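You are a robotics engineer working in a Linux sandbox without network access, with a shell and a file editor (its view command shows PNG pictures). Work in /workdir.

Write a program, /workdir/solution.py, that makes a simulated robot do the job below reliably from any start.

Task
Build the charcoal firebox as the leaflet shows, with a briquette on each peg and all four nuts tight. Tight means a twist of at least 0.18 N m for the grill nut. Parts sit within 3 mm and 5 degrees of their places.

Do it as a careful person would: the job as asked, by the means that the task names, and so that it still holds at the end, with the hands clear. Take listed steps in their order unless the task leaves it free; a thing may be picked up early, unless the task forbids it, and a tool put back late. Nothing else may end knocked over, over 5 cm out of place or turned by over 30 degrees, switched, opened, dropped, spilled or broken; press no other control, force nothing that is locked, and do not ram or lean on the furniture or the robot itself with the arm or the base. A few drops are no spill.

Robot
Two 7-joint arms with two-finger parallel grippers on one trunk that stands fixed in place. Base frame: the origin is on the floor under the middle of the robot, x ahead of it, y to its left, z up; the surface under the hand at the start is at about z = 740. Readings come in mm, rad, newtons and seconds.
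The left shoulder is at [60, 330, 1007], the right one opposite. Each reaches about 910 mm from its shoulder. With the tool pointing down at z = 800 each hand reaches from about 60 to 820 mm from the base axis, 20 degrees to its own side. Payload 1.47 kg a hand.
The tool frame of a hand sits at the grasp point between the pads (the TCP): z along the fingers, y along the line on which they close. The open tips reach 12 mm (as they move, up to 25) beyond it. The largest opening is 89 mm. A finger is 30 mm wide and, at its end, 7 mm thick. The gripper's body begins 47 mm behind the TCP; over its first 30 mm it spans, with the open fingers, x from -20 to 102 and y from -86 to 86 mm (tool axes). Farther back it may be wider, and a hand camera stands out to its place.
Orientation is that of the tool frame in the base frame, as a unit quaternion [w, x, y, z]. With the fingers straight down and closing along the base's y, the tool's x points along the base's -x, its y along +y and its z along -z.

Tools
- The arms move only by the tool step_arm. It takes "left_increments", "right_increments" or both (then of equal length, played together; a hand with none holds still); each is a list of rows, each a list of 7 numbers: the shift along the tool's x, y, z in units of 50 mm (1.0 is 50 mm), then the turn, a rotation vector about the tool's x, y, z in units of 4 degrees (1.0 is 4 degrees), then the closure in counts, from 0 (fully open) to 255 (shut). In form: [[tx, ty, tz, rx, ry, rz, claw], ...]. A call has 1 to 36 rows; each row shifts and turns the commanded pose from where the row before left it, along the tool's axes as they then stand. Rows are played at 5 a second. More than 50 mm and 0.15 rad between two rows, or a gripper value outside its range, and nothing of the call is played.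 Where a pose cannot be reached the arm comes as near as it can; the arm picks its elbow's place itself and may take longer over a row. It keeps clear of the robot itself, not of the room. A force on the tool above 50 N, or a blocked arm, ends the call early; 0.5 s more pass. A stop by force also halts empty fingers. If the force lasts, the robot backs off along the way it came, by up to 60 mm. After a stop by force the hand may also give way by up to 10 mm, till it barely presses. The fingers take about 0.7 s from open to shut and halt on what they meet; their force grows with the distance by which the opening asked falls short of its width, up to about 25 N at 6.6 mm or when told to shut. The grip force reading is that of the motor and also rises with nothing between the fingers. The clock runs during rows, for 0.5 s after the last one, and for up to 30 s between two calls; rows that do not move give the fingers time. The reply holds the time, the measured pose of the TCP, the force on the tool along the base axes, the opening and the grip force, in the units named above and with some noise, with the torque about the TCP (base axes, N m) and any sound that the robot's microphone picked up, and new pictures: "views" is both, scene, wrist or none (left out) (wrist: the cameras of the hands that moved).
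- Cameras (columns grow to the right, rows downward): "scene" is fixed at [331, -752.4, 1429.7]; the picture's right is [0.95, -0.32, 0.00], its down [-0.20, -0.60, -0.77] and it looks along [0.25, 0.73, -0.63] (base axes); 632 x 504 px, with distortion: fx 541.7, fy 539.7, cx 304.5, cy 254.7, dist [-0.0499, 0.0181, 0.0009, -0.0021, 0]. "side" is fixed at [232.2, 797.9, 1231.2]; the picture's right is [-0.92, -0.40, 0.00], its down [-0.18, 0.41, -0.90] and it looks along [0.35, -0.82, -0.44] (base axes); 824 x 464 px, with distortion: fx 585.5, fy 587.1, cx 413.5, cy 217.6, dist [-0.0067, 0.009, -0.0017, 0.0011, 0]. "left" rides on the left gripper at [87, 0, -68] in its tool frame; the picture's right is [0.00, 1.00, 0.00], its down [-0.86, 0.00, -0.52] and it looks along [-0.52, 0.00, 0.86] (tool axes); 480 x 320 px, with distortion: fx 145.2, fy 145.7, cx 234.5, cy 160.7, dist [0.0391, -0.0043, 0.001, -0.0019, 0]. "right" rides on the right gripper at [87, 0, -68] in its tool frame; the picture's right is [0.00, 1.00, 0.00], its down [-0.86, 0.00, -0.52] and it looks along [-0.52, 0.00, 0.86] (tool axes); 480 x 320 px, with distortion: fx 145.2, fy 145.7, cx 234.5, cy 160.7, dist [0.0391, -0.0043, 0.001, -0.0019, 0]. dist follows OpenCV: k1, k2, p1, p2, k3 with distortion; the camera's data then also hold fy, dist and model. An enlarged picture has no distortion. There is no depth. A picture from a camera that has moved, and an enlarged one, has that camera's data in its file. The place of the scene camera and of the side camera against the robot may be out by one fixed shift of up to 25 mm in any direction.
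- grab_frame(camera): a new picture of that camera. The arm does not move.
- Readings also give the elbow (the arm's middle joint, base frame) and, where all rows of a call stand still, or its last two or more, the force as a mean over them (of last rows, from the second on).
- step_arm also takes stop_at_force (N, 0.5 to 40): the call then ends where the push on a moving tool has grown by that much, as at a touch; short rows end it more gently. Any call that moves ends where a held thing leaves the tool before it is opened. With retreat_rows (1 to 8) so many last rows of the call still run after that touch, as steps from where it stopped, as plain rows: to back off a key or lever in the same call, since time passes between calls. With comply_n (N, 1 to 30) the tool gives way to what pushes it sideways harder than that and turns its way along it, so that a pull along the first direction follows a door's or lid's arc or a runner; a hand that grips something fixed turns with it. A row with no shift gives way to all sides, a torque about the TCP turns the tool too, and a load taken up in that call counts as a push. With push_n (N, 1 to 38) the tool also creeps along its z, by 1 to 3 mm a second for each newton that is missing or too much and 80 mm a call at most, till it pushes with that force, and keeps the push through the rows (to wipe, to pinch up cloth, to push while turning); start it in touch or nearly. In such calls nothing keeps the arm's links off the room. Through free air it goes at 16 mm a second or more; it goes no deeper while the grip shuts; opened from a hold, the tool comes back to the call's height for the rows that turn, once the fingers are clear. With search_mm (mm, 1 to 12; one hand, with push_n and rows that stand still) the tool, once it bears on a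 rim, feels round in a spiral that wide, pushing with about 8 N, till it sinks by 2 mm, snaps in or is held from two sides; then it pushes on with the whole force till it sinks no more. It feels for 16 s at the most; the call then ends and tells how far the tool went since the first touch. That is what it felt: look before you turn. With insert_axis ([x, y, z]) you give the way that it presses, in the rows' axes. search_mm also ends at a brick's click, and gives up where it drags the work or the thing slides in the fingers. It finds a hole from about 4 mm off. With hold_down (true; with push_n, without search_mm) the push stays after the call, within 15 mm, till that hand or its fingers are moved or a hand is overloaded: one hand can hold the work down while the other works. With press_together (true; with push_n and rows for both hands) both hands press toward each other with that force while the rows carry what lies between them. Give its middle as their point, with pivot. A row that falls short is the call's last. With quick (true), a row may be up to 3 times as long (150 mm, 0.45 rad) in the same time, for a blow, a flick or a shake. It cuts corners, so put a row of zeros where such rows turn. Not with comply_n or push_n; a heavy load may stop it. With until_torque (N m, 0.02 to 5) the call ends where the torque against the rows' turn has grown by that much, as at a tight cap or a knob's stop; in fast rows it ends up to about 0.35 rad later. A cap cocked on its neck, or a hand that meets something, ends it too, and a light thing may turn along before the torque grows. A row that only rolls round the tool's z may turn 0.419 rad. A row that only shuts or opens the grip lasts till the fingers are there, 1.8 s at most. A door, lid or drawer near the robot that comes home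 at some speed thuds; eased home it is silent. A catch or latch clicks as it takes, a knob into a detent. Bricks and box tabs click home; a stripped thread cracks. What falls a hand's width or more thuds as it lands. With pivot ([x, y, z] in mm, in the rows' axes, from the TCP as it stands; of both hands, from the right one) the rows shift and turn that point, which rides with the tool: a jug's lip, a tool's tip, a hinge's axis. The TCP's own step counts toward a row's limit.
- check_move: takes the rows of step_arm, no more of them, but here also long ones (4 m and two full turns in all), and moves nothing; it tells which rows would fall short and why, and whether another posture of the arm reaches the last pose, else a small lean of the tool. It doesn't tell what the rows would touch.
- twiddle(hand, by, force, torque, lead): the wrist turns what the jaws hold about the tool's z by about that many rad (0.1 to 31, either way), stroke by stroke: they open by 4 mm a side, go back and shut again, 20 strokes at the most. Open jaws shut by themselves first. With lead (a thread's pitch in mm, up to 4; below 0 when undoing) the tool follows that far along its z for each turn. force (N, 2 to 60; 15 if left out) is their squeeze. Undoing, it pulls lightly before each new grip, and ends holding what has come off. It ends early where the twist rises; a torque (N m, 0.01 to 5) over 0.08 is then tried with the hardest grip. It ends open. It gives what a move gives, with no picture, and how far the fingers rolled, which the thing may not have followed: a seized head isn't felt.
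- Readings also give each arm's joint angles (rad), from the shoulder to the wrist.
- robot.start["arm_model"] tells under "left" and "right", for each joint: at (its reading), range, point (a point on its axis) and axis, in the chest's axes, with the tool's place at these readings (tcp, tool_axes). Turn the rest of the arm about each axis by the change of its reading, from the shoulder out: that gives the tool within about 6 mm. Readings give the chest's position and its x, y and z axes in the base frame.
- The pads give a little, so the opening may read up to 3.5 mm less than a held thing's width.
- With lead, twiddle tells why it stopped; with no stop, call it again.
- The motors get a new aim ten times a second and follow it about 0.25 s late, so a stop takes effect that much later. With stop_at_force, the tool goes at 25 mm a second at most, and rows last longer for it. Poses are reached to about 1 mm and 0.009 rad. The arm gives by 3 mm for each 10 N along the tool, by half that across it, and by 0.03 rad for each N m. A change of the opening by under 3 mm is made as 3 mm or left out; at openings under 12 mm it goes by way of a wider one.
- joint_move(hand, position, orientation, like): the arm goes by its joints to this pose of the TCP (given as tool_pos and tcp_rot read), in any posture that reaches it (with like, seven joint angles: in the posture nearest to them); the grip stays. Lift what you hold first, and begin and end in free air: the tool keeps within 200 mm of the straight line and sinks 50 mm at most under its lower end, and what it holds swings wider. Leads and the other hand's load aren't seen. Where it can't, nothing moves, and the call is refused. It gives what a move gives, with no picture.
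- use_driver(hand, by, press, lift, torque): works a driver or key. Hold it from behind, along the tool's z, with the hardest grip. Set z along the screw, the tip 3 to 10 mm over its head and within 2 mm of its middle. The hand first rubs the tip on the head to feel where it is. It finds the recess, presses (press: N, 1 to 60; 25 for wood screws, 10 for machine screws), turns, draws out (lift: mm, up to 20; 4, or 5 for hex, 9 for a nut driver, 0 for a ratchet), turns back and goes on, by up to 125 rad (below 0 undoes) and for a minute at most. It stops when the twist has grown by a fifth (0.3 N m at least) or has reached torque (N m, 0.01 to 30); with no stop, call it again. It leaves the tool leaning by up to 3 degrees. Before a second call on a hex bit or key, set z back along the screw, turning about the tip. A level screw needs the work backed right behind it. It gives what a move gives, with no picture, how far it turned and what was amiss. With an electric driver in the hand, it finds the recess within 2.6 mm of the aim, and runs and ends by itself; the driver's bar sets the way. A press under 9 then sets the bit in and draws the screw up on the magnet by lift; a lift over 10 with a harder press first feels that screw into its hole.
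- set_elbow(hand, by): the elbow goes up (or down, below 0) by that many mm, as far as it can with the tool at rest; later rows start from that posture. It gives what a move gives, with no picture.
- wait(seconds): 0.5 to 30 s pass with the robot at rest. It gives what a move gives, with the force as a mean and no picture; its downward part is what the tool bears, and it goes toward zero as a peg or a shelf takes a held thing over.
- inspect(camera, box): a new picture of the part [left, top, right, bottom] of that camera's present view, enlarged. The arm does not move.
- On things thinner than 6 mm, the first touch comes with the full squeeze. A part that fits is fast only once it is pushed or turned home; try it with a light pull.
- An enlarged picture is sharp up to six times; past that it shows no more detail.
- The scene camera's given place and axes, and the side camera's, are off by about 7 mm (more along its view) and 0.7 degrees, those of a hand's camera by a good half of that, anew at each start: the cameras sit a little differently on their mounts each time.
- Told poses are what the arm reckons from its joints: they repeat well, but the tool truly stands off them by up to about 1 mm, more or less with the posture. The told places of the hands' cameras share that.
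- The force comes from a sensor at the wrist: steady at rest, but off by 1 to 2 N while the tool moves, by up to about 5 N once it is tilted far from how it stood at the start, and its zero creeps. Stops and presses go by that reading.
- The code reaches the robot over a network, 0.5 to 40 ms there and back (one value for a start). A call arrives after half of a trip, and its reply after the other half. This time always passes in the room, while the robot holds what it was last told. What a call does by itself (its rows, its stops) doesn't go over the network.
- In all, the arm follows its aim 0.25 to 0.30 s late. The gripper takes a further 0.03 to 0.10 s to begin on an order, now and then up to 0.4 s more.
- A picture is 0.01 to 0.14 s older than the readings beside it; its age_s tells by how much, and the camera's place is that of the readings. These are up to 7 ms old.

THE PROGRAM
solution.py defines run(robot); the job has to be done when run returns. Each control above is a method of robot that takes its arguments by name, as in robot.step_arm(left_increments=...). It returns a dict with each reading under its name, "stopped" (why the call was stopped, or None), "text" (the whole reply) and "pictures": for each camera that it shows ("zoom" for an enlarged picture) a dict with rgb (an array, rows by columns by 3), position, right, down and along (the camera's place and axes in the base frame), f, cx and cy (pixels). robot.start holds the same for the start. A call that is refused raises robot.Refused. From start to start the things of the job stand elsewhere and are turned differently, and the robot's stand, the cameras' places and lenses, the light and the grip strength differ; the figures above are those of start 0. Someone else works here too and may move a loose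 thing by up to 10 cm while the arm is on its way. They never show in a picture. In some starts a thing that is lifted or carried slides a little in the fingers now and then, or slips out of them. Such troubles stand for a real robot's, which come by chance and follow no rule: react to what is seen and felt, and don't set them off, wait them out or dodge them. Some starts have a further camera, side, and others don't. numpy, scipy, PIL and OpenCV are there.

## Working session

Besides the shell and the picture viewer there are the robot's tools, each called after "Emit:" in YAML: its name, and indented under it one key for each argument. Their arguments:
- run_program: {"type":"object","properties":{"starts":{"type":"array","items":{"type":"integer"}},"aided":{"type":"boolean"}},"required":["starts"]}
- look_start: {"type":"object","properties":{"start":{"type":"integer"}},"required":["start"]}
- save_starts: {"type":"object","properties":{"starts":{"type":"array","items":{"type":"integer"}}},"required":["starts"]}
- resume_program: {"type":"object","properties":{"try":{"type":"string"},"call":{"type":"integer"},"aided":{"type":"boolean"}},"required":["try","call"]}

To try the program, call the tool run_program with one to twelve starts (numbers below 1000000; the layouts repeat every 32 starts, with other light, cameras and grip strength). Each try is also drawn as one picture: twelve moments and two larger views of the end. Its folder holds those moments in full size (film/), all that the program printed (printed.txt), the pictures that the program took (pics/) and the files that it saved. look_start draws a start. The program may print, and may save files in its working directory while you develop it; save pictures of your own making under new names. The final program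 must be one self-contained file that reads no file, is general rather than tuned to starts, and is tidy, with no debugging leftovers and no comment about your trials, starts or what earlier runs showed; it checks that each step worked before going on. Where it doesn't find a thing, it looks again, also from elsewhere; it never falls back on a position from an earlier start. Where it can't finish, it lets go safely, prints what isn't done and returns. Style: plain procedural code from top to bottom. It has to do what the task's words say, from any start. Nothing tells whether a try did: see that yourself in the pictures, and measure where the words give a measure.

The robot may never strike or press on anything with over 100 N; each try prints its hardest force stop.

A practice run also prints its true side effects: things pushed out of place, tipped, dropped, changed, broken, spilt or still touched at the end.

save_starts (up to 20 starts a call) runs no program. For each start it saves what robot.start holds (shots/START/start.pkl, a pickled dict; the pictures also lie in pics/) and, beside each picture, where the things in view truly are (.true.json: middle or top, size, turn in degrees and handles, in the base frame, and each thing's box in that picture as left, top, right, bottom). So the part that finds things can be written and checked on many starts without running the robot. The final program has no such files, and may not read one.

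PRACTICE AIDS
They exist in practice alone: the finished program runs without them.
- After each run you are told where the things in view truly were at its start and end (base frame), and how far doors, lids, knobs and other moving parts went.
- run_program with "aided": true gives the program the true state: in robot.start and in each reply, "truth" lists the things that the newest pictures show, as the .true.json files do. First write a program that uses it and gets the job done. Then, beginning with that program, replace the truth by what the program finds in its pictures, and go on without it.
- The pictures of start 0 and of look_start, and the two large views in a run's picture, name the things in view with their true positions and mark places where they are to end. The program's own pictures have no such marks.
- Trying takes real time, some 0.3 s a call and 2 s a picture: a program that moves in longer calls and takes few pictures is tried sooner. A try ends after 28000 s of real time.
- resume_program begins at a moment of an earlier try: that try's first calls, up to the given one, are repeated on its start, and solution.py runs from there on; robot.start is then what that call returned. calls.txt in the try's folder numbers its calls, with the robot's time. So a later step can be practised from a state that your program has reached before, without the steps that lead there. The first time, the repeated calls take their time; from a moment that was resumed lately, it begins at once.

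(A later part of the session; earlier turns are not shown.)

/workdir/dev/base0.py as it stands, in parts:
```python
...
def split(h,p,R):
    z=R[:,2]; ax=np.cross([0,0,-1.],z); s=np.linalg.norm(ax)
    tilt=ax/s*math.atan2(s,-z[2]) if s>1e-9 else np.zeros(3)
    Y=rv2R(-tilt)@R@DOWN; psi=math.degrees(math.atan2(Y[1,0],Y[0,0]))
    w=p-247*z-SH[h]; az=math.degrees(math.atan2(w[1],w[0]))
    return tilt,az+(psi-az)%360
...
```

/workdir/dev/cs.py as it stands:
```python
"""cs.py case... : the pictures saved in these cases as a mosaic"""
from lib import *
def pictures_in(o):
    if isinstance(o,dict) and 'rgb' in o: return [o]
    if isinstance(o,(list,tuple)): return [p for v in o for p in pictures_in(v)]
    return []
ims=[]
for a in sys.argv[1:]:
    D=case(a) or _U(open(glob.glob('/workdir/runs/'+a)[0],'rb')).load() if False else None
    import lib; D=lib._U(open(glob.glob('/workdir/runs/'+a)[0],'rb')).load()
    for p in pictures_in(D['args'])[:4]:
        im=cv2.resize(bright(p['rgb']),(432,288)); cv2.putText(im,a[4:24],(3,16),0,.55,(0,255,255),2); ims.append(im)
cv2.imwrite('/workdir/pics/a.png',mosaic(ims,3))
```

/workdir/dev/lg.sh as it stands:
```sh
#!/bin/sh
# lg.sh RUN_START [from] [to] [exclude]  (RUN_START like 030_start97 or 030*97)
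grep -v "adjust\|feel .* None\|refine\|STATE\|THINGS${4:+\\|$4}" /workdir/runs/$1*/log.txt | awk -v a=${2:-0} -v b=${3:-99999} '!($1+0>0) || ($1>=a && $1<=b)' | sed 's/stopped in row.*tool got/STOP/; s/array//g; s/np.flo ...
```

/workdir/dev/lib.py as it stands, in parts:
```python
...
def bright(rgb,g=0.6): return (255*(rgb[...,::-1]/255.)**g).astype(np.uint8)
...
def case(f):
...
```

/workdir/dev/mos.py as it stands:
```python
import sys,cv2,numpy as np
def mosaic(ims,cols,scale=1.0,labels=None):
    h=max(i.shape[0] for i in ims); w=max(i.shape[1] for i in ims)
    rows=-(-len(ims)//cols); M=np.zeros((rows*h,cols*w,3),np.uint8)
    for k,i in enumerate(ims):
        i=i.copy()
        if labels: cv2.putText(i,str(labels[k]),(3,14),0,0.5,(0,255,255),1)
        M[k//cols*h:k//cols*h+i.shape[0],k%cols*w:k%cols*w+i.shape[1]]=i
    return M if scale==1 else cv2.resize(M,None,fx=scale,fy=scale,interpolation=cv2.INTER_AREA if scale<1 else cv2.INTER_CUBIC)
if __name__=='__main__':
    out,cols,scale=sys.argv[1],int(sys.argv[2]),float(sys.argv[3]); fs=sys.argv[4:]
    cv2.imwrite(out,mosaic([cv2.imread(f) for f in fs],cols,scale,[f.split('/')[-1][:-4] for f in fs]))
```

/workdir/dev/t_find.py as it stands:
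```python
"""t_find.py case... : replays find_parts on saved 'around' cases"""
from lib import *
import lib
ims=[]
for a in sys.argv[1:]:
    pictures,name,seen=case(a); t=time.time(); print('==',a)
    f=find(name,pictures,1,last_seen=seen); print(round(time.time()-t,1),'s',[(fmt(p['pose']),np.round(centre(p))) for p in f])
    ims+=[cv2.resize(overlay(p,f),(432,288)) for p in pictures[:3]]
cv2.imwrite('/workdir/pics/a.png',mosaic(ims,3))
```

```bash
cd /workdir && N=90 W=170 dev/lg.sh 057_start134 431 640 "near side\|near front\|TEXT"
```

```text
 431 644.2 DROP 10 side panel 27/27 [598. 73. 942.]
 431 644.2 PRINT Looking again, as it was dropped.
 437 650.2 look around side panel [598.43 72.54 942.19]
 437 650.2 find side panel 0.43 0.0 [516.6 43.9 829.2] tilt 70.0 yaw 100.3
 438 681.0 off goal right [ 415.1 -90. 1050.7] tilt 16.0 yaw 180.0 [ 412.6 -89.4 1049.1] tilt 16.0 yaw -179.7 [0.372, -0.367, 0.267, 2.229, -0.08, 1.042, 0.66]
 449 689.8 look everywhere side panel
 449 689.8 firebox 0.49 [538.5 62.3 740.3] tilt 0.1 yaw -79.3 [1. 0.2]
 449 689.8 board rack 0.6 [0.4 0. ]
 449 689.8 board board 0.58 [0.2 0. ]
 449 689.8 there slide 0.67 0.42
 449 689.8 refit slide [0.67, 0.67, 0.67, 0.67, 0.67] [-0.1 -0.1 2.6] [510.7 476.4 743.2] tilt 64.1 yaw -104.8
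 449 689.8 way up 2 65.32 30.74 0.62 0.4
 449 689.8 there nut 0.63 0.48
 449 689.8 refit nut [0.62, 0.62, 0.62, 0.62, 0.62] [ 0.2 -0.5 -0. ] [489.2 338.4 747.7] tilt 2.4 yaw 0.1
 449 689.8 way up 2 93.6 50.08 0.64 0.42
 449 689.8 there nut 0.64 0.48
 449 689.8 refit nut [0.63, 0.64, 0.64, 0.64, 0.64] [ 0. -0. 0.] [582.1 480.3 739.8] tilt 1.6 yaw 0.6
 449 689.8 way up 1 65.39 29.87 0.63 0.4
 449 689.8 there nut 0.62 0.48
 449 689.8 refit nut [0.62, 0.62, 0.62, 0.62, 0.62] [-0.2 -0.7 -0.2] [525.2 399.4 747.7] tilt 1.1 yaw 0.8
 449 689.8 way up 2 68.9 36.3 0.64 0.42
 449 689.8 there nut 0.65 0.48
 449 689.8 refit nut [0.65, 0.64, 0.65, 0.65, 0.65] [ 0.6 -0.3 -0.2] [345.7 30.1 739.7] tilt 2.4 yaw -135.8
 449 689.8 near slide 0.2 [577.6 356.4 747.6] tilt 1.9 yaw -89.9
 449 689.8 near slide 0.2 [578.1 356. 747.6] tilt 3.5 yaw 90.0
 449 689.8 find side panel 0.7 0.1 [566.3 125.1 908.9] tilt 90.0 yaw -60.0
 453 725.7 there side panel 0.51 0.42
 453 725.7 refit side panel [0.48, 0.48, 0.5, 0.47, 0.48, 0.47, 0.51, 0.51] [-0.4 -0.7 0.1] [721.8 355. 747.8] tilt 2.1 yaw -90.2
 453 725.7 plan side panel left 4.7 18 [719. 355. 826.2] tilt 2.1 yaw -90.2 hearth [597.6 73.2 844.6] tilt 0.1 yaw 100.7
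 457 729.7 last look 0.55 [1.1 0.2]
 461 735.5 shut 2.0 2
 465 743.8 DROP 10 side panel 12/27 [664. 227. 956.]
 465 743.8 PRINT Looking again, as it was dropped.
 471 748.3 look around side panel [664.39 227.19 955.59]
 471 748.3 find side panel 0.75 0.96 [669.5 243.9 768. ] tilt 89.8 yaw 4.7
 471 748.3 find side panel 0.74 0.97 [669.5 244. 769.8] tilt 90.0 yaw 4.4
 475 784.1 there side panel 0.71 0.42
 475 784.1 refit side panel [0.7, 0.7, 0.7, 0.71, 0.54] [-0.5 -0.7 -0.5] [669. 243.2 767.5] tilt 89.8 yaw 4.6
 475 784.1 plan side panel left 50.5 88.8 [682.4 200.1 775.7] tilt 0.3 yaw -175.6 air [682.4 200.1 775.7] tilt 0.3 yaw -175.6
 479 789.2 last look 0.71 [1.7 0.2]
 484 799.8 shut 88.4 88
 487 802.9 grip [ 0.6 -0.2 0.7] [-0.1 0.2 -0.7] 0.67
 488 802.9 grip [ 0.2 -0.2 -0.3] [-0. 0.1 -0. ] 0.66
 493 811.4 grip [-0.5 0.1 0.2] [ 0.1 -0.2 0.1] 0.61
 494 813.6 elbow right [0.85, -0.354, 0.325, 2.026, -0.417, 1.33, 1.215]
 498 820.5 elbow right [-0.391, -0.593, -0.187, 2.436, -0.108, 1.295, -0.52]
 499 823.2 meeting [409.8 6. 986.2] tilt 45.0 yaw 179.4 [ 369.7 -40.9 1021.6] tilt 44.9 yaw -179.7 [-0.052, -0.234, 0.534, 2.377, 1.129, 0.901, -0.234] [0.052, -0.538, 0.
 502 829.3 taken 2.0 [0.2 0.6 0.4] [0.2 0. 0. ]
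 505 837.0 room 5.1 56
 510 847.0 grip [-0.2 -0.1 0. ] [-0.1 0.2 0.4] 0.51
 510 847.0 build [1.44 0.23] 0.56 [0.56, 0.57, 0.52] [ 0.2 0.1 -0.1] [([0.2, 0. , 0.4]), ([0.8, 0.3, 0.4])]
 510 847.0 room 4.1 56
 512 852.6 feel right STOP [0.4 0.4 4.9] [0.6 0.5 0.3]
 512 852.6 peck [0. 0.] 0.0 -2.4
 519 859.5 feel right STOP [ 0.6 -0.3 4.3] [0.6 0.7 0.1]
 519 859.5 peck [0. 0.6] 0.0 -2.4
 523 864.2 feel right STOP [ 0.2 -0.1 4.4] [0.4 0.8 0.1]
 523 864.2 peck [ 0. -0.6] 0.0 -2.4
 530 871.1 feel right STOP [ 0.5 -0.1 4.3] [0.4 0.8 0.3]
 530 871.1 peck [0. 0.] 0.9 -2.1
 536 877.4 feel right STOP [0.3 0.3 5.5] [0.3 0.7 0.1]
 536 877.4 peck [0. 0.] -0.9 -2.3
 543 884.5 feel right STOP [-0.1 0.4 5.4] [ 0.8 0.5 -0.1]
 543 884.5 peck [0. 1.2] 0.0 -2.2
 550 891.5 feel right STOP [ 1. -0. 4.7] [0.6 0.7 0.3]
 550 891.5 peck [ 0. -1.2] 0.0 -2.2
 556 897.6 feel right STOP [0.3 0.7 6.2] [ 0.9 0.6 -0.9]
 556 897.6 peck [0. 1.9] 0.0 -0.8
 563 904.9 feel right STOP [1.1 0.3 4.3] [0.4 0.8 0.2]
 563 904.9 peck [ 0. -1.9] 0.0 -2.4
 565 906.5 room 4.1 56
 566 908.0 elbow left [0.143, -0.714, 0.351, 2.735, 0.538, 0.346, 1.841]
 572 918.6 grip [-0.1 -0.2 -0.5] [-0.7 -0.6 0.1] 0.49
 572 918.6 build [0.24 0.22] 0.57 [0.55, 0.57, 0.51] [ 0. 0. -0.1] [([0.4, 0. , 0.3]), ([1.3, 0.5, 0.4])]
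 572 918.6 room 4.0 56
 578 927.4 feel right STOP [0.4 0.3 3.9] [0.5 0.6 0.3]
 578 927.4 peck [0. 0.] 0.0 -2.4
 582 932.2 feel right STOP [ 0.2 -0.2 4.7] [ 0.6 0.7 -0.1]
 582 932.2 peck [0. 0.6] 0.0 -2.6
 582 932.2 short 87.4
 589 943.4 firebox 0.5 [539. 61.7 739.1] tilt 0.2 yaw -79.4 [1.4 0. ]
 589 943.4 room 4.0 55
 595 960.5 grip [ 0.1 0.1 -1.6] [-0.3 0. -0.2] 0.52
 595 960.5 build [1.41 0.21] 0.58 [0.56, 0.61, 0.51] [-0. -0. -0.1] [([ 0.4, -0.2, 0.4]), ([0.8, 0.9, 0.6])]
 595 960.5 room 4.1 57
 598 966.8 feel right STOP [0.5 0.5 6.5] [1.1 0.3 0.2]
 598 966.8 peck [0. 0.] 0.0 -1.6
 603 972.2 feel right STOP [0.3 0.3 4.9] [ 0.6 0.4 -0.4]
 603 972.2 peck [0. 0.6] 0.0 -1.8
 610 979.3 feel right STOP [0.4 0.2 5.2] [ 0.8 0.3 -0.1]
```

```bash
cd /workdir && cat dev/vv.py dev/cs.py dev/t_find.py; ls runs/057_start134/v0[456]*
```

```text
import cv2,glob,numpy as np,sys
sys.path.insert(0,'/workdir/dev')
from mos import mosaic
ims=[]
for a in sys.argv[2:]:
    run,n=a.split(':')
    for f in sorted(glob.glob('/workdir/runs/%s/v%04d_*.jpg'%(run,int(n)))):
        im=cv2.imread(f)
        for k in range(im.shape[1]//480):
            t=im[:,480*k:480*k+480].copy(); cv2.putText(t,run[-3:]+' '+f.split('/')[-1][:-4],(3,18),0,.65,(0,255,255),2); ims.append(cv2.resize(t,None,fx=float(sys.argv[1]),fy=float(sys.argv[1]),interpolation=cv2.INTER_AREA))
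cv2.imwrite('/workdir/pics/a.png',mosaic(ims,int(1300/480/float(sys.argv[1]))))
runs/057_start134/v0405_build.jpg
runs/057_start134/v0405_grip.jpg
runs/057_start134/v0413_build.jpg
runs/057_start134/v0417_refit.jpg
runs/057_start134/v0421_last.jpg
runs/057_start134/v0449_firebox.jpg
runs/057_start134/v0449_refit.jpg
runs/057_start134/v0453_refit.jpg
runs/057_start134/v0457_last.jpg
runs/057_start134/v0475_refit.jpg
runs/057_start134/v0479_last.jpg
runs/057_start134/v0487_grip.jpg
runs/057_start134/v0488_grip.jpg
runs/057_start134/v0493_grip.jpg
runs/057_start134/v0510_build.jpg
runs/057_start134/v0510_grip.jpg
runs/057_start134/v0572_build.jpg
runs/057_start134/v0572_grip.jpg
runs/057_start134/v0589_firebox.jpg
runs/057_start134/v0595_build.jpg
runs/057_start134/v0595_grip.jpg
runs/057_start134/v0646_build.jpg
runs/057_start134/v0646_grip.jpg
runs/057_start134/v0698_build.jpg
runs/057_start134/v0698_grip.jpgcat: dev/cs.py: No such file or directory
cat: dev/t_find.py: No such file or directory
```

```bash
cd /workdir && tail -12 dev/lib.py && cat src/50_vision.py
```

```text
class _U(pickle.Unpickler):
    def persistent_load(self,i): return KINDS[i[0]][i[1]]
def keep(*a): pass
def case(f):
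    D=_U(open(glob.glob(f if f[0] in './' else '/workdir/runs/'+f)[0],'rb')).load(); ON_TABLE[:]=D.get('ON_TABLE',True); THINGS[:]=D['THINGS']; HELD.clear(); HELD.update(D['HELD']); MOUNT.update(D['MOUNT']); READING.clear(); READING.update(D['READING']); WOOD.update(D['WOOD']); CLAW.update(D['CLAW']); LINK['lenses']=D['lenses']
    for t in THINGS:
        if t['name'] in KINDS: t.update(KINDS[t['name']])
    for a in D['args']:
        if isinstance(a,list):
            for p in a:
                if isinstance(p,dict) and 'rgb' in p: developed(p)
    return D['args']
# ---------------------------------------------------------------- pictures

CAMERA = frame((87, 0, -68), np.array([[0, -0.8572, -0.515], [1, 0, 0], [0, -0.515, 0.8572]]))
MOUNT = {hand: frame() for hand in HANDS}   # how each camera truly sits, against its told place


def photo(hand, box):
    picture = dict(command("inspect", camera=hand, box=[int(round(b)) for b in box])["pictures"]["zoom"])
    axes = Rotation.from_matrix(np.c_[picture["right"], picture["down"], picture["along"]]).as_matrix()
    picture.update(hand=hand, told=frame(picture["position"], axes), shift=np.zeros(3),
                   hands=[s for h in HANDS for s in placed_solids(screen(opening(h)), tool(h))])
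    return developed(picture)


def developed(picture):
    picture["soft"] = cv2.GaussianBlur(np.sqrt(picture["rgb"].astype(np.float32) / 255), (0, 0), 0.8)
    picture["maps"] = {}
    return picture


def photo_of(hand, points, margin=12.0):
    """An enlarged picture that just holds these points."""
    lens = LINK["lenses"][hand]
    seen = apply(inverse(tool(hand) @ CAMERA @ MOUNT[hand]), points)
    depth = seen[:, 2:].clip(20)
    slopes, pad = seen[:, :2] / depth, margin / depth
    size = vec(480, 320)
    low = ((slopes - pad).min(0) * lens["f"] + (lens["cx"], lens["cy"])).clip(0, size)
    high = ((slopes + pad).max(0) * lens["f"] + (lens["cx"], lens["cy"])).clip(0, size)
    half = size / 2 * np.clip(((high - low) / size).max(), 1 / 6, 1)
    middle = ((low + high) / 2).clip(half, size - half)
    return photo(hand, [*(middle - half), *(middle + half)])


def camera(picture):
    return shifted(picture["told"] @ MOUNT[picture["hand"]], picture["shift"])


def pixels(picture, seen):
    """Where points, given in the camera's frame, show in the picture."""
    return seen[..., :2] / seen[..., 2:].clip(1) * picture["f"] + (picture["cx"], picture["cy"])


def project(picture, points):
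    return pixels(picture, apply(inverse(camera(picture)), points))


def inside(picture, uv, border=3):
    height, width = picture["rgb"].shape[:2]
    return (uv[..., 0] > border) & (uv[..., 0] < width - 1 - border) & \
           (uv[..., 1] > border) & (uv[..., 1] < height - 1 - border)


def in_the_way(eye, part, others):
    """Those of the others that may hide some of the part."""
    ray = centre(part) - eye
    near = []
    for other in others:
        share = np.clip((centre(other) - eye) @ ray / (ray @ ray), 0, 1)
        if np.linalg.norm(eye + share * ray - centre(other)) < other["radius"] + share * part["radius"]:
            near.append(other)
    return near


def visible_edges(part, picture, blockers, every=1):
    """The points of the part's edges that the picture shows, and the edges' directions there."""
    T, edges, eye = part["pose"], part["edges"], camera(picture)[:3, 3]
    own_eye = apply(inverse(T), eye)
    rays = unit(own_eye - edges[:, :3])
    facing = np.sum(edges[:, 6:9] * rays, 1) > 0, np.sum(edges[:, 9:12] * rays, 1) > 0
    shown = np.where(edges[:, 12] > 0, facing[0] ^ facing[1], facing[0] | facing[1])
    edges = edges[shown & (np.abs(np.sum(edges[:, 3:6] * rays, 1)) < 0.985)][::every]
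    edges = edges[inside(picture, project(picture, apply(T, edges[:, :3])))]
    edges = edges[~hidden(edges[:, :3], own_eye, part["solids"])]
    points = apply(T, edges[:, :3])
    return edges[~hidden(points + 2.5 * unit(eye - points), eye, blockers)]


def blockers_of(part, picture, parts=()):
    others = without(THINGS, part, *parts, *part.get("members", ())) + without(parts, part)
    return picture["hands"] + solids_of(in_the_way(camera(picture)[:3, 3], part, others))


def projected(part, picture, edges):
    """Edge points in the camera's frame, their pixels, and the pixel directions across the edges."""
    T = inverse(camera(picture)) @ part["pose"]
    seen = apply(T, edges[:, :3])
    uv = pixels(picture, seen)
    along = unit(pixels(picture, apply(T, edges[:, :3] + 0.1 * edges[:, 3:6])) - uv)
    return seen, uv, along[:, ::-1] * (-1, 1)


def grain(picture, seen):
    """By how much a close view widens the search for edges."""
    return max(1.0, picture["f"] / seen[:, 2].mean() / 2.5)


def nearest_edges(picture, uv, across, reach):
    """How far (pixels) the likeliest edge lies from each point, and how much it counts."""
    steps = np.linspace(-2.5 * reach, 2.5 * reach, max(15, int(5 * reach) | 1))
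    contrast = 0
    for aside, sign in itertools.product((-2, 0, 2), (-1, 1)):
        at = (uv + aside * across[:, ::-1] * (1, -1))[:, None] + (steps[:, None] + 0.7 * sign) * across[:, None]
        contrast += sign / 3 * cv2.remap(picture["soft"], at.astype(np.float32), None, cv2.INTER_LINEAR,
                                         borderMode=cv2.BORDER_REPLICATE)
    size = np.linalg.norm(contrast, axis=2)
    before, here, after = size[:, :-2], size[:, 1:-1], size[:, 2:]
    worth = (here >= before) * (here > after) * (here > 0.008) * here / (here + 0.03) \
        * np.exp(-0.5 * (steps[1:-1] / reach) ** 2)
    best = np.arange(len(uv)), worth.argmax(1)
    fine = 0.5 * (before - after)[best] / np.minimum((before - 2 * here + after)[best], -1e-9)
    return steps[1:-1][best[1]] + fine.clip(-1, 1) * (steps[1] - steps[0]), worth[best]


def doubt(shift, twist, axes=np.eye(3)):
    """The weight of a guessed pose that may be out by so many mm and degrees along these axes."""
    weight = np.zeros((6, 6))
    weight[:3, :3] = axes @ np.diag(np.broadcast_to(shift, 3) ** -2.0) @ axes.T
    weight[3:, 3:] = axes @ np.diag(np.radians(np.broadcast_to(twist, 3)) ** -2.0) @ axes.T
    return weight


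def fit(parts, doubts, pictures, reaches=(4, 2.5, 1.5, 1, 1), astray=0.5, mounts=False):
    """Moves the parts till their edges lie on those in the pictures.

    Each camera may stand off its told place by about astray mm; with mounts, the way that the
    cameras sit on the hands is fitted too.
    """
    first_shift, first_mount = 6 * len(parts), 6 * len(parts) + 3 * len(pictures)
    prior = block_diag(*doubts, *[np.eye(3) / s ** 2 for s in np.broadcast_to(astray, len(pictures))],
                       *[doubt(8, 0.8) if mounts else doubt(1e-4, 1e-4)] * 2)
    moved = np.zeros(len(prior))
    for picture in pictures:
        picture["shift"] = np.zeros(3)
    for reach in reaches:
        slopes, misses, worths = [np.zeros((0, len(prior)))], [np.zeros(0)], [np.zeros(0)]
        for (i, part), (k, picture) in itertools.product(enumerate(parts), enumerate(pictures)):
            edges = visible_edges(part, picture, blockers_of(part, picture, parts))
            if len(edges) < 6:
                continue
            seen, uv, across = projected(part, picture, edges)
            scale = grain(picture, seen)
            miss, worth = nearest_edges(picture, uv, across, reach * scale)
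            pull = np.c_[across, -np.sum(across * seen[:, :2], 1) / seen[:, 2]] * picture["f"] / seen[:, 2:]
            push = pull @ camera(picture)[:3, :3].T
            mount = first_mount + 6 * HANDS.index(picture["hand"])
            slope = np.zeros((len(edges), len(prior)))
            slope[:, 6 * i:6 * i + 6] = np.c_[push, np.cross(apply(part["pose"], edges[:, :3]) - centre(part), push)]
            slope[:, first_shift + 3 * k:first_shift + 3 * k + 3] = -push
            slope[:, mount:mount + 6] = -np.c_[pull, np.cross(seen, pull)]
            slopes.append(slope / scale)
            misses.append(miss / scale)
            worths.append(worth)
        slope, miss, worth = np.concatenate(slopes), np.concatenate(misses), np.concatenate(worths)
        step = np.zeros(len(prior))
        for _ in range(6):
            left = miss - slope @ step
            weight = worth / (1 + (2 * left / reach) ** 2) / reach
            step += np.linalg.solve(slope.T @ (slope * weight[:, None]) + prior,
                                    slope.T @ (weight * left) - prior @ (moved + step))
        moved += step
        for i, part in enumerate(parts):
            R, pivot = turn(step[6 * i + 3:6 * i + 6]), centre(part)
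            part["pose"] = frame(pivot + step[6 * i:6 * i + 3] - R @ pivot, R) @ part["pose"]
        for k, picture in enumerate(pictures):
            picture["shift"] = moved[first_shift + 3 * k:first_shift + 3 * k + 3].copy()
        for hand, change in zip(HANDS, step[first_mount:].reshape(2, 6)):
            MOUNT[hand] = MOUNT[hand] @ frame(change[:3], turn(change[3:]))


def edge_worths(part, picture, edges):
    """How clearly the picture shows an edge at each of these points of the part."""
    if not len(edges):
        return np.zeros(0)
    seen, uv, across = projected(part, picture, edges)
    return nearest_edges(picture, uv, across, grain(picture, seen))[1]


def all_worths(part, pictures):
    worths = [edge_worths(part, p, visible_edges(part, p, blockers_of(part, p))) for p in pictures]
    return np.concatenate([np.zeros(10)] + worths)


def support(part, pictures):
    """How well the pictures bear out the part's pose, from 0 to 1."""
    return all_worths(part, pictures).mean()


def is_there(part, pictures, least=0.42):
    """Whether the part's edges show, and better than those of the firebox that it would hide."""
    worths = [np.full(10, least)]
    for whole, picture in itertools.product([firebox([part]) for _ in named("hearth")], pictures):
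        edges = visible_edges(whole, picture, blockers_of(dict(whole, members=whole["members"] + [part]), picture))
        covered = hidden(apply(whole["pose"], edges[:, :3]), camera(picture)[:3, 3], solids_of([part]))
        worths.append(edge_worths(whole, picture, edges[covered]))
    say("there", part["name"], round(support(part, pictures), 2), round(np.concatenate(worths).mean(), 2))
    return support(part, pictures) > max(0.27, np.concatenate(worths).mean())


def edge_map(picture, slack):
    """For eight directions, how strong an edge runs within slack pixels of each pixel."""
    if slack not in picture["maps"]:
        du, dv = (cv2.Sobel(picture["soft"], -1, *order, scale=0.18) for order in ((1, 0), (0, 1)))
        whole = np.sum(du * du + dv * dv, 2) + 1e-9
        layers = []
        for a in np.arange(8) * np.pi / 8:
            share = np.sum((du * math.cos(a) + dv * math.sin(a)) ** 2, 2) / whole
            layer = (np.sqrt(whole) / (np.sqrt(whole) + 0.04) * share ** 4).astype(np.float32)
            layer = cv2.dilate(layer, cv2.getStructuringElement(cv2.MORPH_ELLIPSE, (2 * slack + 1,) * 2))
            layers.append(cv2.GaussianBlur(layer, (0, 0), 0.5 * slack + 0.3))
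        picture["maps"][slack] = np.array(layers)
    return picture["maps"][slack]


def cells(points):
    return np.round((points[..., :2] + (0, 800)) / 2).astype(np.int32).clip(0, 799)


def relief(level):
    """The height of what is known to stand at each spot, in cells of 2 mm."""
    heights = np.full((800, 800), level, np.float32)
    solids = solids_of([part for part in THINGS if part["name"] in KINDS])
    for _, points in sorted(solids, key=lambda solid: solid[1][:, 2].max()):
        cv2.fillConvexPoly(heights, cv2.convexHull(cells(points)[:, ::-1].copy()), max(level, points[:, 2].max()))
    return heights


def landing(part, shifts, heights):
    """These level shifts of the part, each with the rise or fall that sets it down on the relief."""
    points = apply(part["pose"], part["cloud"][::1 + len(part["cloud"]) // 200])
    points = np.r_[points, (points[::2] + centre(part)) / 2, [min(corners(part), key=lambda corner: corner[2])]]
    inward = (centre(part) - points) * (1, 1, 0)
    at = cells(points + 4 * inward / np.linalg.norm(inward, axis=1, keepdims=True).clip(4) + shifts[:, None])
    return np.c_[shifts[:, :2], (heights[at[..., 0], at[..., 1]] - points[:, 2]).max(1)]


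def best_poses(part, poses, shifts, pictures, step, keep=3, most=90, heights=None):
    """Tries each pose with each shift against the pictures' edges; returns the best ones."""
    blockers = [blockers_of(dict(part, pose=poses[0]), picture) for picture in pictures]
    found = []
    for pose in poses:
        trial = dict(part, pose=pose)
        moves = shifts if heights is None else landing(trial, shifts, heights)
        total, count = np.zeros(len(moves)), np.full(len(moves), 15.0)
        for picture, in_front in zip(pictures, blockers):
            edges = visible_edges(trial, picture, in_front, 1 + len(part["edges"]) // (2 * most))
            if len(edges) < 4:
                continue
            seen, _, across = projected(trial, picture, edges)
            layer = np.round(np.arctan2(across[:, 1], across[:, 0]) * 8 / np.pi).astype(int) % 8
            maps = edge_map(picture, int(np.clip(round(0.5 * step * picture["f"] / seen[:, 2].mean()), 1, 8)))
            uv = pixels(picture, seen + (moves @ camera(picture)[:3, :3])[:, None])
            shown = inside(picture, uv)
            at = np.round(uv * shown[..., None]).astype(int)
            total += np.sum(maps[layer, at[..., 1], at[..., 0]] * shown, 1)
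            count += shown.sum(1)
        best = np.argmax(total / count)
        found.append((total[best] / count[best], shifted(pose, moves[best])))
    return [pose for _, pose in sorted(found, key=lambda pair: -pair[0])[:keep]]


def grid(step, *halves):
    """Shifts on a grid that reaches so far to either side along each axis."""
    ranges = [np.arange(-(half // step), half // step + 1) * step for half in halves]
    return np.stack(np.meshgrid(*ranges), -1).reshape(-1, 3)


def fitted(part, pose, weight, pictures, reaches, astray=0.5):
    """A trial fit of the part from this pose, with how well the pictures bear it out."""
    kept, part["pose"] = part["pose"], pose
    fit([part], [weight], pictures, reaches, astray)
    worths = all_worths(part, pictures)
    trial = dict(part, support=worths.mean(), evidence=np.sum(worths - 0.3), shifts=[p["shift"] for p in pictures])
    part["pose"] = kept
    return trial


def best_of(trials, pictures, bonus=lambda trial: 0.0):
    """The best of the trial fits; the pictures' cameras are put where that fit has them."""
    best = max(trials, key=lambda trial: trial["support"] + bonus(trial))
    for picture, shift in zip(pictures, best["shifts"]):
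        picture["shift"] = shift
    return best


def refine(part, weight, poses, pictures, astray=0.5, reaches=(2.5, 1.5, 1, 1)):
    """Fits the part from its pose and from these others, and keeps the fit that is borne out best."""
    trials = [fitted(part, pose, weight, pictures, reaches, astray) for pose in [part["pose"]] + poses]
    best = best_of(trials, pictures, lambda trial: 0.04 * (trial is trials[0]))
    say("refine", part["name"], [(round(float(t["support"]), 2), round(float(gap(t["pose"], trials[0]["pose"])[0]), 1)) for t in trials])
    part.update(pose=best["pose"], support=best["support"])
    return part["support"]


def right_way_up(part, pictures, astray=0.5):
    """Only its collar tells which way up a nut is: turns its pose over if the pictures then show more of its edges."""
    if part["name"] == "nut":
        kept, over = [fitted(part, pose, doubt(2, 3), pictures, (2.5, 1.5, 1, 1), astray)
                      for pose in (part["pose"], part["pose"] @ NUT_OVER)]
        say("way up", round(angle_between(part["pose"][:3, 2], UP)), *[round(t[k], 2) for k in ("evidence", "support") for t in (kept, over)])
        if best_of([kept, over], pictures, lambda trial: trial["evidence"] + 8 * (trial is kept)) is over:
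            part["pose"] = over["pose"]
```

```bash
cd /workdir && cat > dev/cs.py <<'E'
from lib import *
ims=[]
for a in sys.argv[1:]:
    sel=None
    if '@' in a: a,sel=a.split('@'); sel=[int(k) for k in sel.split(',')]
    args=case(a)
    for l in args:
        if isinstance(l,list) and l and isinstance(l[0],dict) and 'rgb' in l[0]:
            for k,p in enumerate(l):
                if sel is None or k in sel:
                    im=bright(p['rgb']).copy(); cv2.putText(im,a.split('start')[-1][:16]+' %d'%k,(3,16),0,.5,(0,255,255),1); ims.append(im)
cv2.imwrite('/workdir/pics/a.png',mosaic(ims,3))
E
cd dev && python cs.py '057_start134/case_0437_around*' '057_start138/case_0522_around*' '057_start142/case_054*_around*' 2>&1 | tail -3; ls ../runs/057_start138/case_05[0-4]* ../runs/057_start142/case_05[3-7]*
```

```text
    D=_U(open(glob.glob(f if f[0] in './' else '/workdir/runs/'+f)[0],'rb')).load(); ON_TABLE[:]=D.get('ON_TABLE',True); THINGS[:]=D['THINGS']; HELD.clear(); HELD.update(D['HELD']); MOUNT.update(D['MOUNT']); READING.clear(); READING.update(D['READING']); WOOD.update(D['WOOD']); CLAW.update(D['CLAW']); LINK['lenses']=D['lenses']
              ~~~~~~~~~~~~~~~~~~~~~~~~~~~~~~~~~~~~~~~~~~~~~~~~~~~~^^^
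IndexError: list index out of range
../runs/057_start138/case_0503_refit.pkl
../runs/057_start138/case_0524_around.pkl
../runs/057_start138/case_0536_everywhere.pkl
../runs/057_start138/case_0536_refit.pkl
../runs/057_start138/case_0541_refit.pkl
../runs/057_start138/case_0547_around.pkl
../runs/057_start142/case_0545_around.pkl
../runs/057_start142/case_0557_everywhere.pkl
../runs/057_start142/case_0557_refit.pkl
../runs/057_start142/case_0561_refit.pkl
../runs/057_start142/case_0568_around.pkl
../runs/057_start142/case_0572_refit.pkl
```

```bash
cd /workdir/dev && python cs.py '057_start134/case_0437_around*' '057_start138/case_0524_around*' '057_start142/case_0545_around*' 2>&1 | tail -3
```

```text
(no output)
```

View /workdir/pics/a.png

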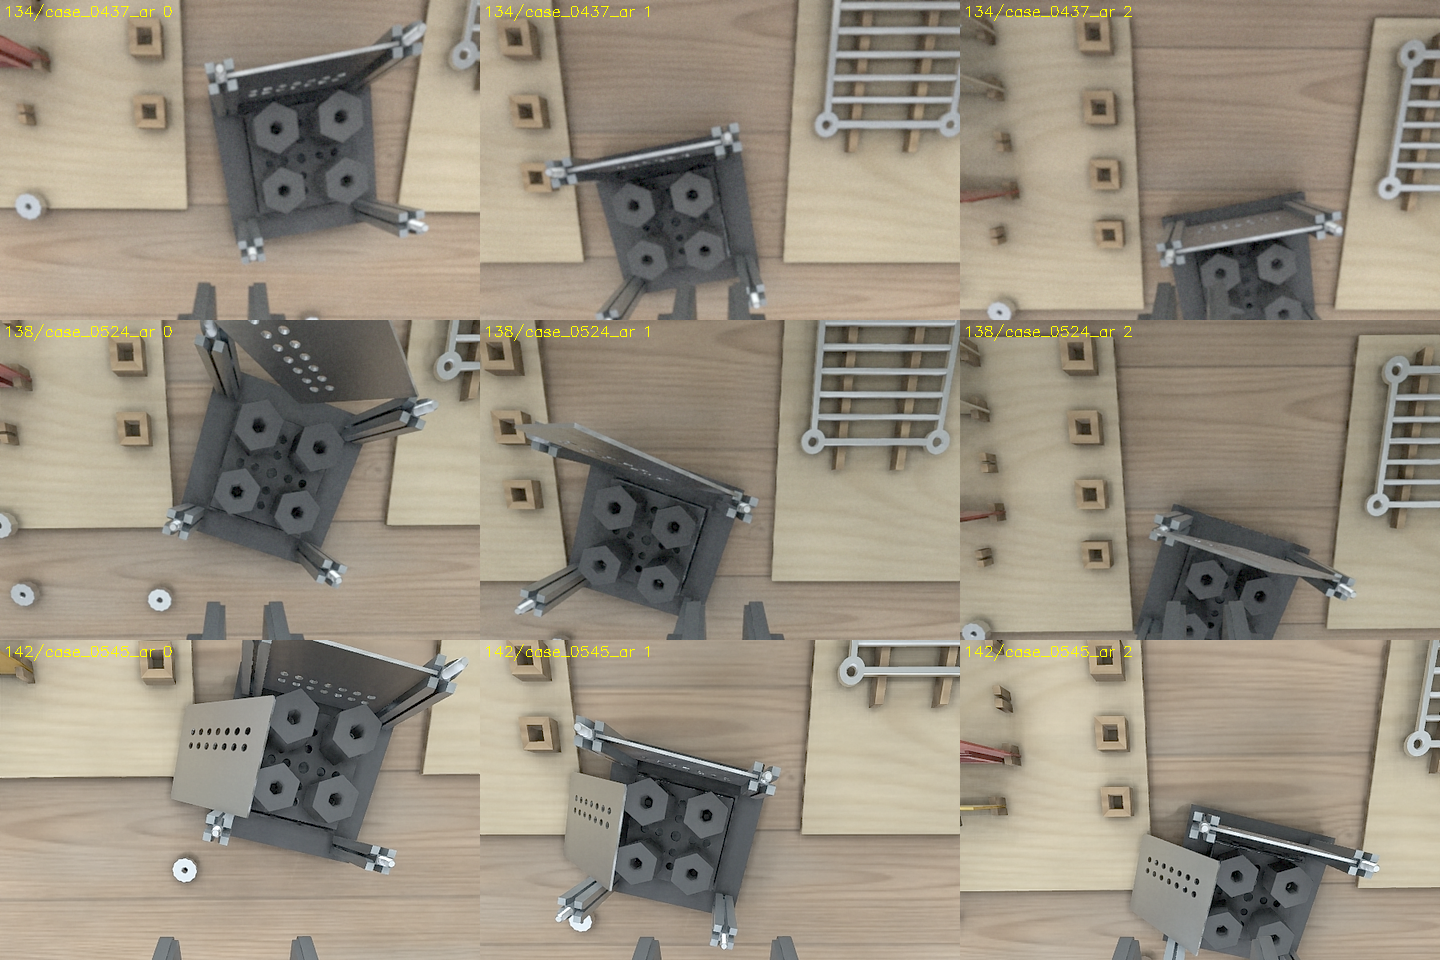

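```bash
cd /workdir && cat runs/03[45]_*/printed.txt runs/04[256]_*/printed.txt runs/054_*/printed.txt <(grep -h PRINT runs/057_*/log.txt) | grep -o "the [a-z ]* slipped out\|the [a-z ]* has turned" | sort | uniq -c; ls -d runs/03[45]_* runs/04[256]_* runs/054_* | wc -l; grep -l "panel slipped" runs/*/printed.txt; ls runs/*/case_*_around.pkl | wc -l; grep -H "look around .*panel" runs/*/log.txt | awk '{print $1}' | cut -d: -f1 | sort | uniq -c
```

```text
      1 the ash pan slipped out
     10 the briquette slipped out
      3 the front panel slipped out
      4 the grate slipped out
      9 the nut slipped out
      2 the post slipped out
      6 the side panel slipped out
      1 the slide has turned
      9 the slide slipped out
64
runs/035_start112/printed.txt
runs/041_start99/printed.txt
runs/042_start122/printed.txt
runs/042_start130/printed.txt
runs/046_start155/printed.txt
runs/054_start165/printed.txt
runs/054_start166/printed.txt
529
      1 runs/034_start110/log.txt
      1 runs/034_start111/log.txt
      1 runs/035_start112/log.txt
      1 runs/035_start119/log.txt
      4 runs/038_start96/log.txt
      2 runs/038_start97/log.txt
      3 runs/038_start98/log.txt
      3 runs/038_start99/log.txt
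      3 runs/041_start100/log.txt
      2 runs/041_start101/log.txt
      4 runs/041_start96/log.txt
      3 runs/041_start97/log.txt
      5 runs/041_start98/log.txt
      3 runs/041_start99/log.txt
      1 runs/042_start122/log.txt
      1 runs/042_start130/log.txt
      1 runs/045_start134/log.txt
      6 runs/045_start135/log.txt
      1 runs/045_start139/log.txt
      1 runs/045_start140/log.txt
     20 runs/057_start134/log.txt
     14 runs/057_start138/log.txt
     13 runs/057_start142/log.txt
```

```bash
cd /workdir && N=70 W=150 dev/lg.sh 057_start135 1006 1435 "near \|TEXT\|way up\|there\|board\|elbow\|refit slide\|room\|grip \|build\|peck\|feel\|short"
```

```text
1006 1647.4 seat nut 0.61 1.3 1.2
1006 1647.4 STEP 18 nut
1010 1680.2 refit nut [0.62, 0.47, 0.42, 0.37, 0.44] [-0.1 -0.5 1. ] [602.8 -73.5 872.5] tilt 148.9 yaw 17.3
1010 1680.2 free plan_push right [567.4 -87.7 888.6] tilt 20.0 yaw -160.0 [75. 27. 0.]
1016 1714.0 freed [ 9.8 4.3 -0.2] [-3.9 -1.1 -0.3]
1023 1736.8 refit nut [0.34, 0.32, 0.25, 0.25, 0.46, 0.6, 0.52, 0.61, 0.51, 0.59, 0.51, 0.59, 0.46] [-8.9 -0.8 -0.2] [603.4 -70.1 872.4] tilt 151.9 ya
1023 1736.8 free plan_drag right [600.2 -70.8 899.5] tilt 0.0 yaw -150.0 [75. 27. 0.]
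1030 1784.7 freed [ 74.5 28.1 -39.6] [-1.1 -0.3 -0.4]
1035 1799.1 refit nut [0.08, 0.08, 0.06, 0.05, 0.16, 0.2, 0.17, 0.17, 0.16, 0.18, 0.17, 0.23, 0.18] [ 9.9 14.1 5.7] [677.6 -28.6 872.1] tilt 91.9 yaw 
1035 1799.1 PRINT Looking again, as the nut is not where it was.
1041 1812.4 look around nut [674.7 -42.7 866.25]
1041 1812.4 find nut 0.37 0.0 [630.4 -90.3 771.7] tilt 90.0 yaw 103.8
1053 1825.5 look everywhere nut
1053 1825.5 firebox 0.54 [546.8 -50.3 738.4] tilt 0.3 yaw -75.9 [1.2 0.4]
1053 1825.5 refit nut [0.7, 0.69, 0.7, 0.68, 0.68] [ 0.2 -1.1 0.5] [ 689.6 -164.3 761.9] tilt 173.6 yaw 97.4
1053 1825.5 find nut 0.62 0.97 [628.7 -72.4 883.4] tilt 71.4 yaw -77.8
1057 1854.2 refit nut [0.29, 0.24, 0.18, 0.18, 0.32, 0.35, 0.32, 0.46, 0.39, 0.33, 0.32, 0.3, 0.28] [-13.6 12.8 2.2] [602.3 -62.6 885.4] tilt 69.7 yaw
1057 1854.2 plan nut left 29.2 37.5 [616.7 -48.9 907.2] tilt 35.4 yaw 175.7 hearth [ 486.6 -126.6 889.1] tilt 49.8 yaw -165.8
1062 1867.9 last look 0.34 [0.5 0. ]
1066 1873.5 shut 0.0 25.5
1068 1875.4 PRINT Trying again, as the fingers missed the nut.
1073 1884.0 refit nut [0.46, 0.41, 0.44, 0.4, 0.62] [ -8.7 -9.4 -21.4] [603.6 -70. 872.4] tilt 149.2 yaw 24.4
1073 1884.0 free plan_drag right [600.1 -70.9 899.6] tilt 0.0 yaw -150.0 [75. 27. 0.]
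1080 1932.8 freed [ 75. 26.9 -39.5] [-0.8 0.1 0.1]
1093 1943.2 look everywhere nut
1093 1943.2 firebox 0.55 [546.8 -50.4 738.4] tilt 0.4 yaw -75.8 [0.1 0.1]
1093 1943.2 refit nut [0.6, 0.58, 0.6, 0.58, 0.69] [0.2 0.1 0.7] [ 689.8 -164.7 762.5] tilt 177.7 yaw 89.2
1093 1943.2 refit nut [0.21, 0.17, 0.15, 0.13, 0.51, 0.35, 0.34, 0.28, 0.33, 0.41, 0.42, 0.26, 0.25] [ -1.1 -15.5 -113.4] [680.9 -59.5 751.9] tilt 81.
1097 1984.2 refit nut [0.15, 0.14, 0.11, 0.1, 0.15, 0.14, 0.17, 0.12, 0.16, 0.15, 0.13, 0.14, 0.14] [ -3.3 11.7 -10. ] [677.7 -47. 743.7] tilt 96.0 ya
1097 1984.2 PRINT Looking again, as the nut is not where it was.
1104 2000.5 look around nut [674.03 -59.53 752.97]
1104 2000.5 find nut 0.42 0.98 [622.9 -86.4 880.3] tilt 34.7 yaw -20.2
1109 2017.7 refit nut [0.35, 0.29, 0.23, 0.2, 0.29, 0.57, 0.41, 0.57, 0.55, 0.56, 0.42, 0.58, 0.4] [ -3.1 -2.5 -12.5] [619.2 -92.9 866.6] tilt 0.9 yaw
1109 2017.7 PRINT Trying again, as no hand gets at the nut.
1114 2057.6 refit nut [0.49, 0.47, 0.5, 0.47, 0.49, 0.51, 0.39, 0.52, 0.37, 0.53, 0.53, 0.52, 0.36] [-0.9 0.5 -1.8] [ 688.7 -164.5 760.7] tilt 179.7 y
1114 2057.6 plan nut left 172.5 37.5 [ 679.7 -166.9 776.2] tilt 45.2 yaw -165.3 table [360. -22.6 774.1] tilt 45.0 yaw 90.0
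1118 2076.6 last look 0.43 [0.6 0.2]
1122 2081.9 shut 25.5 25.5
1138 2111.5 refit nut [0.07, 0.07, 0.05, 0.05, 0.18, 0.19, 0.18, 0.22, 0.22, 0.19, 0.15, 0.18, 0.18] [ -8.1 -14.3 10. ] [358.6 -14. 772.4] tilt 72.0 y
1138 2111.5 PRINT Looking again, as the nut is not where it was.
1145 2126.8 look around nut [359.98 -0.19 764.49]
1145 2126.8 find nut 0.74 0.93 [362.6 -24.3 740. ] tilt 0.0 yaw -0.7
1151 2138.7 refit nut [0.59, 0.58, 0.58, 0.59, 0.59] [-1.3 -0.4 -0. ] [361.3 -24.7 739.9] tilt 0.0 yaw -1.9
1151 2138.7 plan nut left 4.2 37.5 [361.3 -24.7 768.8] tilt 0.0 yaw 133.1 hearth [ 503.9 -122.3 894.3] tilt 0.4 yaw 134.2
1155 2144.1 last look 0.61 [0.2 0.3]
1159 2149.7 shut 26.1 25.5
1164 2157.2 DROP 18 nut 8/8 [ 504. -123. 918.]
1164 2157.2 PRINT Looking again, as it was dropped.
1171 2168.2 look around nut [ 504.47 -123.44 918.47]
1185 2179.1 look everywhere nut
1185 2179.1 firebox 0.55 [546.7 -50.1 738.5] tilt 0.4 yaw -76.0 [0.3 0.2]
1185 2179.1 refit nut [0.31, 0.22, 0.32, 0.32, 0.51, 0.0, 0.0, 0.39, 0.39, 0.18, 0.18, 0.0, 0.0] [-4.6 7.6 16.4] [618.8 -88.2 885.2] tilt 46.3 yaw -12
1185 2179.1 refit nut [0.75, 0.7, 0.76, 0.73, 0.69] [ 0. -0.3 -0.3] [ 503.7 -123.9 866.2] tilt 5.2 yaw -75.5
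1189 2210.3 seat nut 0.64 4.3 2.7
1194 2222.9 refit nut [0.59, 0.58, 0.59, 0.57, 0.43] [-0.7 1. -0.4] [ 502.7 -122.7 866.7] tilt 0.8 yaw -72.4
1194 2222.9 plan nut left 4.3 37.5 [ 502.8 -122.3 895.5] tilt 0.8 yaw 137.6 hearth [ 503.6 -121.8 894.4] tilt 0.4 yaw 134.0
1198 2228.8 last look 0.56 [0.3 0.4]
1202 2234.1 shut 26.1 25.5
1207 2239.9 DROP 18 nut 0/1 [ 502. -123. 923.]
1207 2239.9 PRINT Looking again, as it was dropped.
1214 2249.6 look around nut [ 502.25 -122.75 923.23]
1214 2249.6 find nut 0.46 0.15 [541.8 -96. 859.6] tilt 52.5 yaw 98.5
1218 2264.2 seat nut 0.69 2.4 0.6
1218 2264.2 STEP 19 nut
1230 2279.4 look everywhere nut
1230 2279.4 firebox 0.55 [547.5 -49.3 739.7] tilt 0.4 yaw -76.5 [1.6 0.2]
1243 2307.4 look everywhere nut
1243 2307.4 firebox 0.57 [547.2 -49.6 739.8] tilt 0.2 yaw -76.4 [0.4 0.1]
1243 2307.4 find nut 0.37 0.37 [ 268.5 -284.8 758.1] tilt 120.0 yaw 87.9
1243 2307.4 find nut 0.44 0.3 [268.4 264.9 756.9] tilt 110.9 yaw 85.9
```

```bash
cd /workdir && N=40 W=150 dev/lg.sh 057_start135 845 1006 "near \|TEXT\|way up\|there\|board\|elbow\|refit slide\|room\|grip \|build\|peck\|feel\|short\|last look\|shut"; echo ...; N=24 W=130 dev/lg.sh 057_start135 1244 1600 "near \|TEXT\|way up\|there\|board\|elbow\|firebox\|look every\|find nut 0\.[23]"; python dev/vv.py 0.8 057_start135:1010 057_start135:1230 057_start135:1328
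```

```text
 845 1366.5 seat grill 0.7 0.9 0.4
 845 1366.5 STEP 16 nut
 850 1376.3 refit nut [0.6, 0.57, 0.6, 0.57, 0.6] [ 0.2 -0.6 -0.1] [330.3 -0.4 740. ] tilt 0.0 yaw -1.8
 850 1376.3 plan nut right 0.4 37.5 [330.3 -0.4 768.8] tilt 0.0 yaw -136.8 hearth [619.1 -94.2 894.8] tilt 0.1 yaw -151.4
 865 1397.6 DROP 16 nut 11/12 [619. -95. 919.]
 865 1397.6 PRINT Looking again, as it was dropped.
 871 1402.3 look around nut [619.15 -94.92 919.34]
 871 1402.3 find nut 0.57 0.94 [596.8 -74.1 858.9] tilt 22.0 yaw 5.1
 875 1414.2 refit nut [0.6, 0.61, 0.6, 0.6, 0.6] [-0.7 0.4 -0. ] [489.9 244.8 740. ] tilt 0.0 yaw 5.8
 875 1414.2 plan nut left 21.3 37.5 [485. 238.7 770.5] tilt 20.0 yaw -129.2 hearth [613.7 -88.5 896.4] tilt 20.1 yaw 133.6
 889 1441.9 DROP 16 nut 19/19 [620. -94. 921.]
 889 1441.9 PRINT Looking again, as it was dropped.
 896 1452.0 look around nut [620.13 -93.88 920.55]
 896 1452.0 find nut 0.62 0.93 [ 689. -163.8 747.4] tilt 0.0 yaw 0.9
 900 1461.1 refit nut [0.55, 0.55, 0.54, 0.54, 0.54, 0.54, 0.41, 0.54, 0.41, 0.54, 0.54, 0.55, 0.41] [-0.6 0.7 0.6] [557.1 222.4 748.3] tilt 2.5 yaw -
 900 1461.1 plan nut left 22.3 37.5 [555.6 214.8 778.8] tilt 19.7 yaw -91.2 hearth [613.7 -88.5 896.4] tilt 20.1 yaw 133.6
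 912 1488.1 off goal right [ 310. -510. 1010.] tilt 0.0 yaw 180.0 [ 307.7 -508.9 1012.5] tilt 0.3 yaw 180.0 [-0.246, -0.632, -0.298, 2.443, -0.185, 1.
 928 1511.1 seat nut 0.58 1.0 1.0
 928 1511.1 STEP 17 nut
 929 1517.2 off goal left [510.8 346.5 828. ] tilt 31.9 yaw 173.0 [510.4 348.1 830.8] tilt 32.1 yaw 173.3 [-0.028, 0.056, 0.059, 2.508, -1.183, 0.435,
 932 1519.9 refit nut [0.59, 0.61, 0.59, 0.61, 0.59] [-0.1 0.5 0. ] [585.3 380.9 739.9] tilt 0.0 yaw -5.2
 932 1519.9 plan nut left 0.2 37.5 [585.3 380.9 768.8] tilt 0.0 yaw -170.2 hearth [589.8 23.5 895.5] tilt 0.2 yaw 148.9
 947 1543.3 DROP 17 nut 9/12 [589. 63. 913.]
 947 1543.3 PRINT Looking again, as it was dropped.
 953 1550.0 look around nut [588.86 63.07 913.41]
 953 1550.0 find nut 0.71 0.97 [590.7 85.7 747.7] tilt 0.0 yaw -1.5
 958 1567.2 refit nut [0.6, 0.6, 0.6, 0.61, 0.6] [ 0.1 -0.1 0.2] [590.8 85.5 747.9] tilt 0.0 yaw -7.4
 958 1567.2 plan nut right 7.1 37.5 [590.8 85.5 776.7] tilt 0.0 yaw -127.4 hearth [589.8 23.5 895.5] tilt 0.2 yaw -151.1
 971 1587.1 DROP 17 nut 0/1 [593. 85. 804.]
 971 1587.1 PRINT Looking again, as it was dropped.
 979 1599.3 look around nut [592.62 84.59 803.56]
 979 1599.3 find nut 0.7 0.98 [592. 85.2 747.7] tilt 0.0 yaw -1.6
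 984 1614.3 refit nut [0.62, 0.61, 0.62, 0.62, 0.62] [ 1.1 -1.7 -0.2] [593.3 83.5 747.5] tilt 1.1 yaw 4.1
 984 1614.3 plan nut right 2.0 37.5 [592.7 83.4 776.3] tilt 1.1 yaw -130.9 hearth [589.8 23.5 895.5] tilt 0.2 yaw -151.1
1006 1647.4 seat nut 0.61 1.3 1.2
1006 1647.4 STEP 18 nut
...
1256 2333.8 find nut 0.56 1.0 [ 251.7 -480.4 749.8] tilt 61.2 yaw -96.3
1256 2333.8 find nut 0.44 1.0 [ 251.7 -389.7 747.6] tilt 52.7 yaw -97.5
1256 2333.8 find nut 0.55 1.0 [ 251.3 -612.4 748.7] tilt 62.8 yaw -96.3
1256 2333.8 find nut 0.43 1.0 [243.9 492.6 758.1] tilt 120.0 yaw 88.3
1284 2400.7 find nut 0.45 0.25 [268.4 264.5 757.3] tilt 110.5 yaw 85.2
1284 2400.7 find nut 0.66 1.0 [223.3 556.8 757.9] tilt 117.0 yaw 95.6
1284 2400.7 find nut 0.51 0.88 [229.7 191.3 758.8] tilt 117.3 yaw 87.2
1296 2424.5 find nut 0.56 1.0 [ 249.9 -613.9 748.7] tilt 61.8 yaw -96.2
1296 2424.5 find nut 0.48 1.0 [244.1 488.6 757.7] tilt 115.9 yaw 91.6
1296 2424.5 find nut 0.5 1.0 [ 254.4 -480.3 751.7] tilt 71.3 yaw -87.6
1296 2424.5 find nut 0.49 1.0 [ 252.9 -381.6 757.5] tilt 116.2 yaw 89.6
1324 2491.9 find nut 0.41 0.85 [ 260.8 -248.2 754.7] tilt 92.4 yaw -15.1
1324 2491.9 find nut 0.44 0.44 [267.1 601.1 757.1] tilt 110.9 yaw 86.0
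1324 2491.9 find nut 0.67 0.89 [224. 554.6 757.9] tilt 117.0 yaw 86.8
1328 2520.7 refit nut [0.18, 0.24, 0.18, 0.2, 0.29, 0.26, 0.29, 0.32, 0.27, 0.28, 0.29, 0.3, 0.3] [-10.4 -1.5 -11.4] [270. 599.6 7
1328 2520.7 PRINT Looking again, as the nut is not where it was.
1335 2533.7 look around nut [273.61 601.05 754.56]
1335 2533.7 find nut 0.42 0.92 [245.3 313.1 752.8] tilt 90.0 yaw -98.9
1335 2533.7 find nut 0.47 0.76 [268.5 335.5 752.9] tilt 89.4 yaw -88.0
1348 2551.3 find nut 0.47 0.99 [ 258.5 -141.2 757.8] tilt 117.8 yaw 88.6
1361 2583.7 find nut 0.45 1.0 [ 236. -276. 758.1] tilt 120.0 yaw 89.5
1361 2583.7 find nut 0.54 0.99 [224.7 553.8 758.2] tilt 113.3 yaw 97.3
1361 2583.7 find nut 0.67 0.95 [222.2 555.3 757.8] tilt 117.0 yaw 95.3
1373 2611.2 find nut 0.45 0.99 [244.7 486. 757.5] tilt 116.0 yaw 92.4
```

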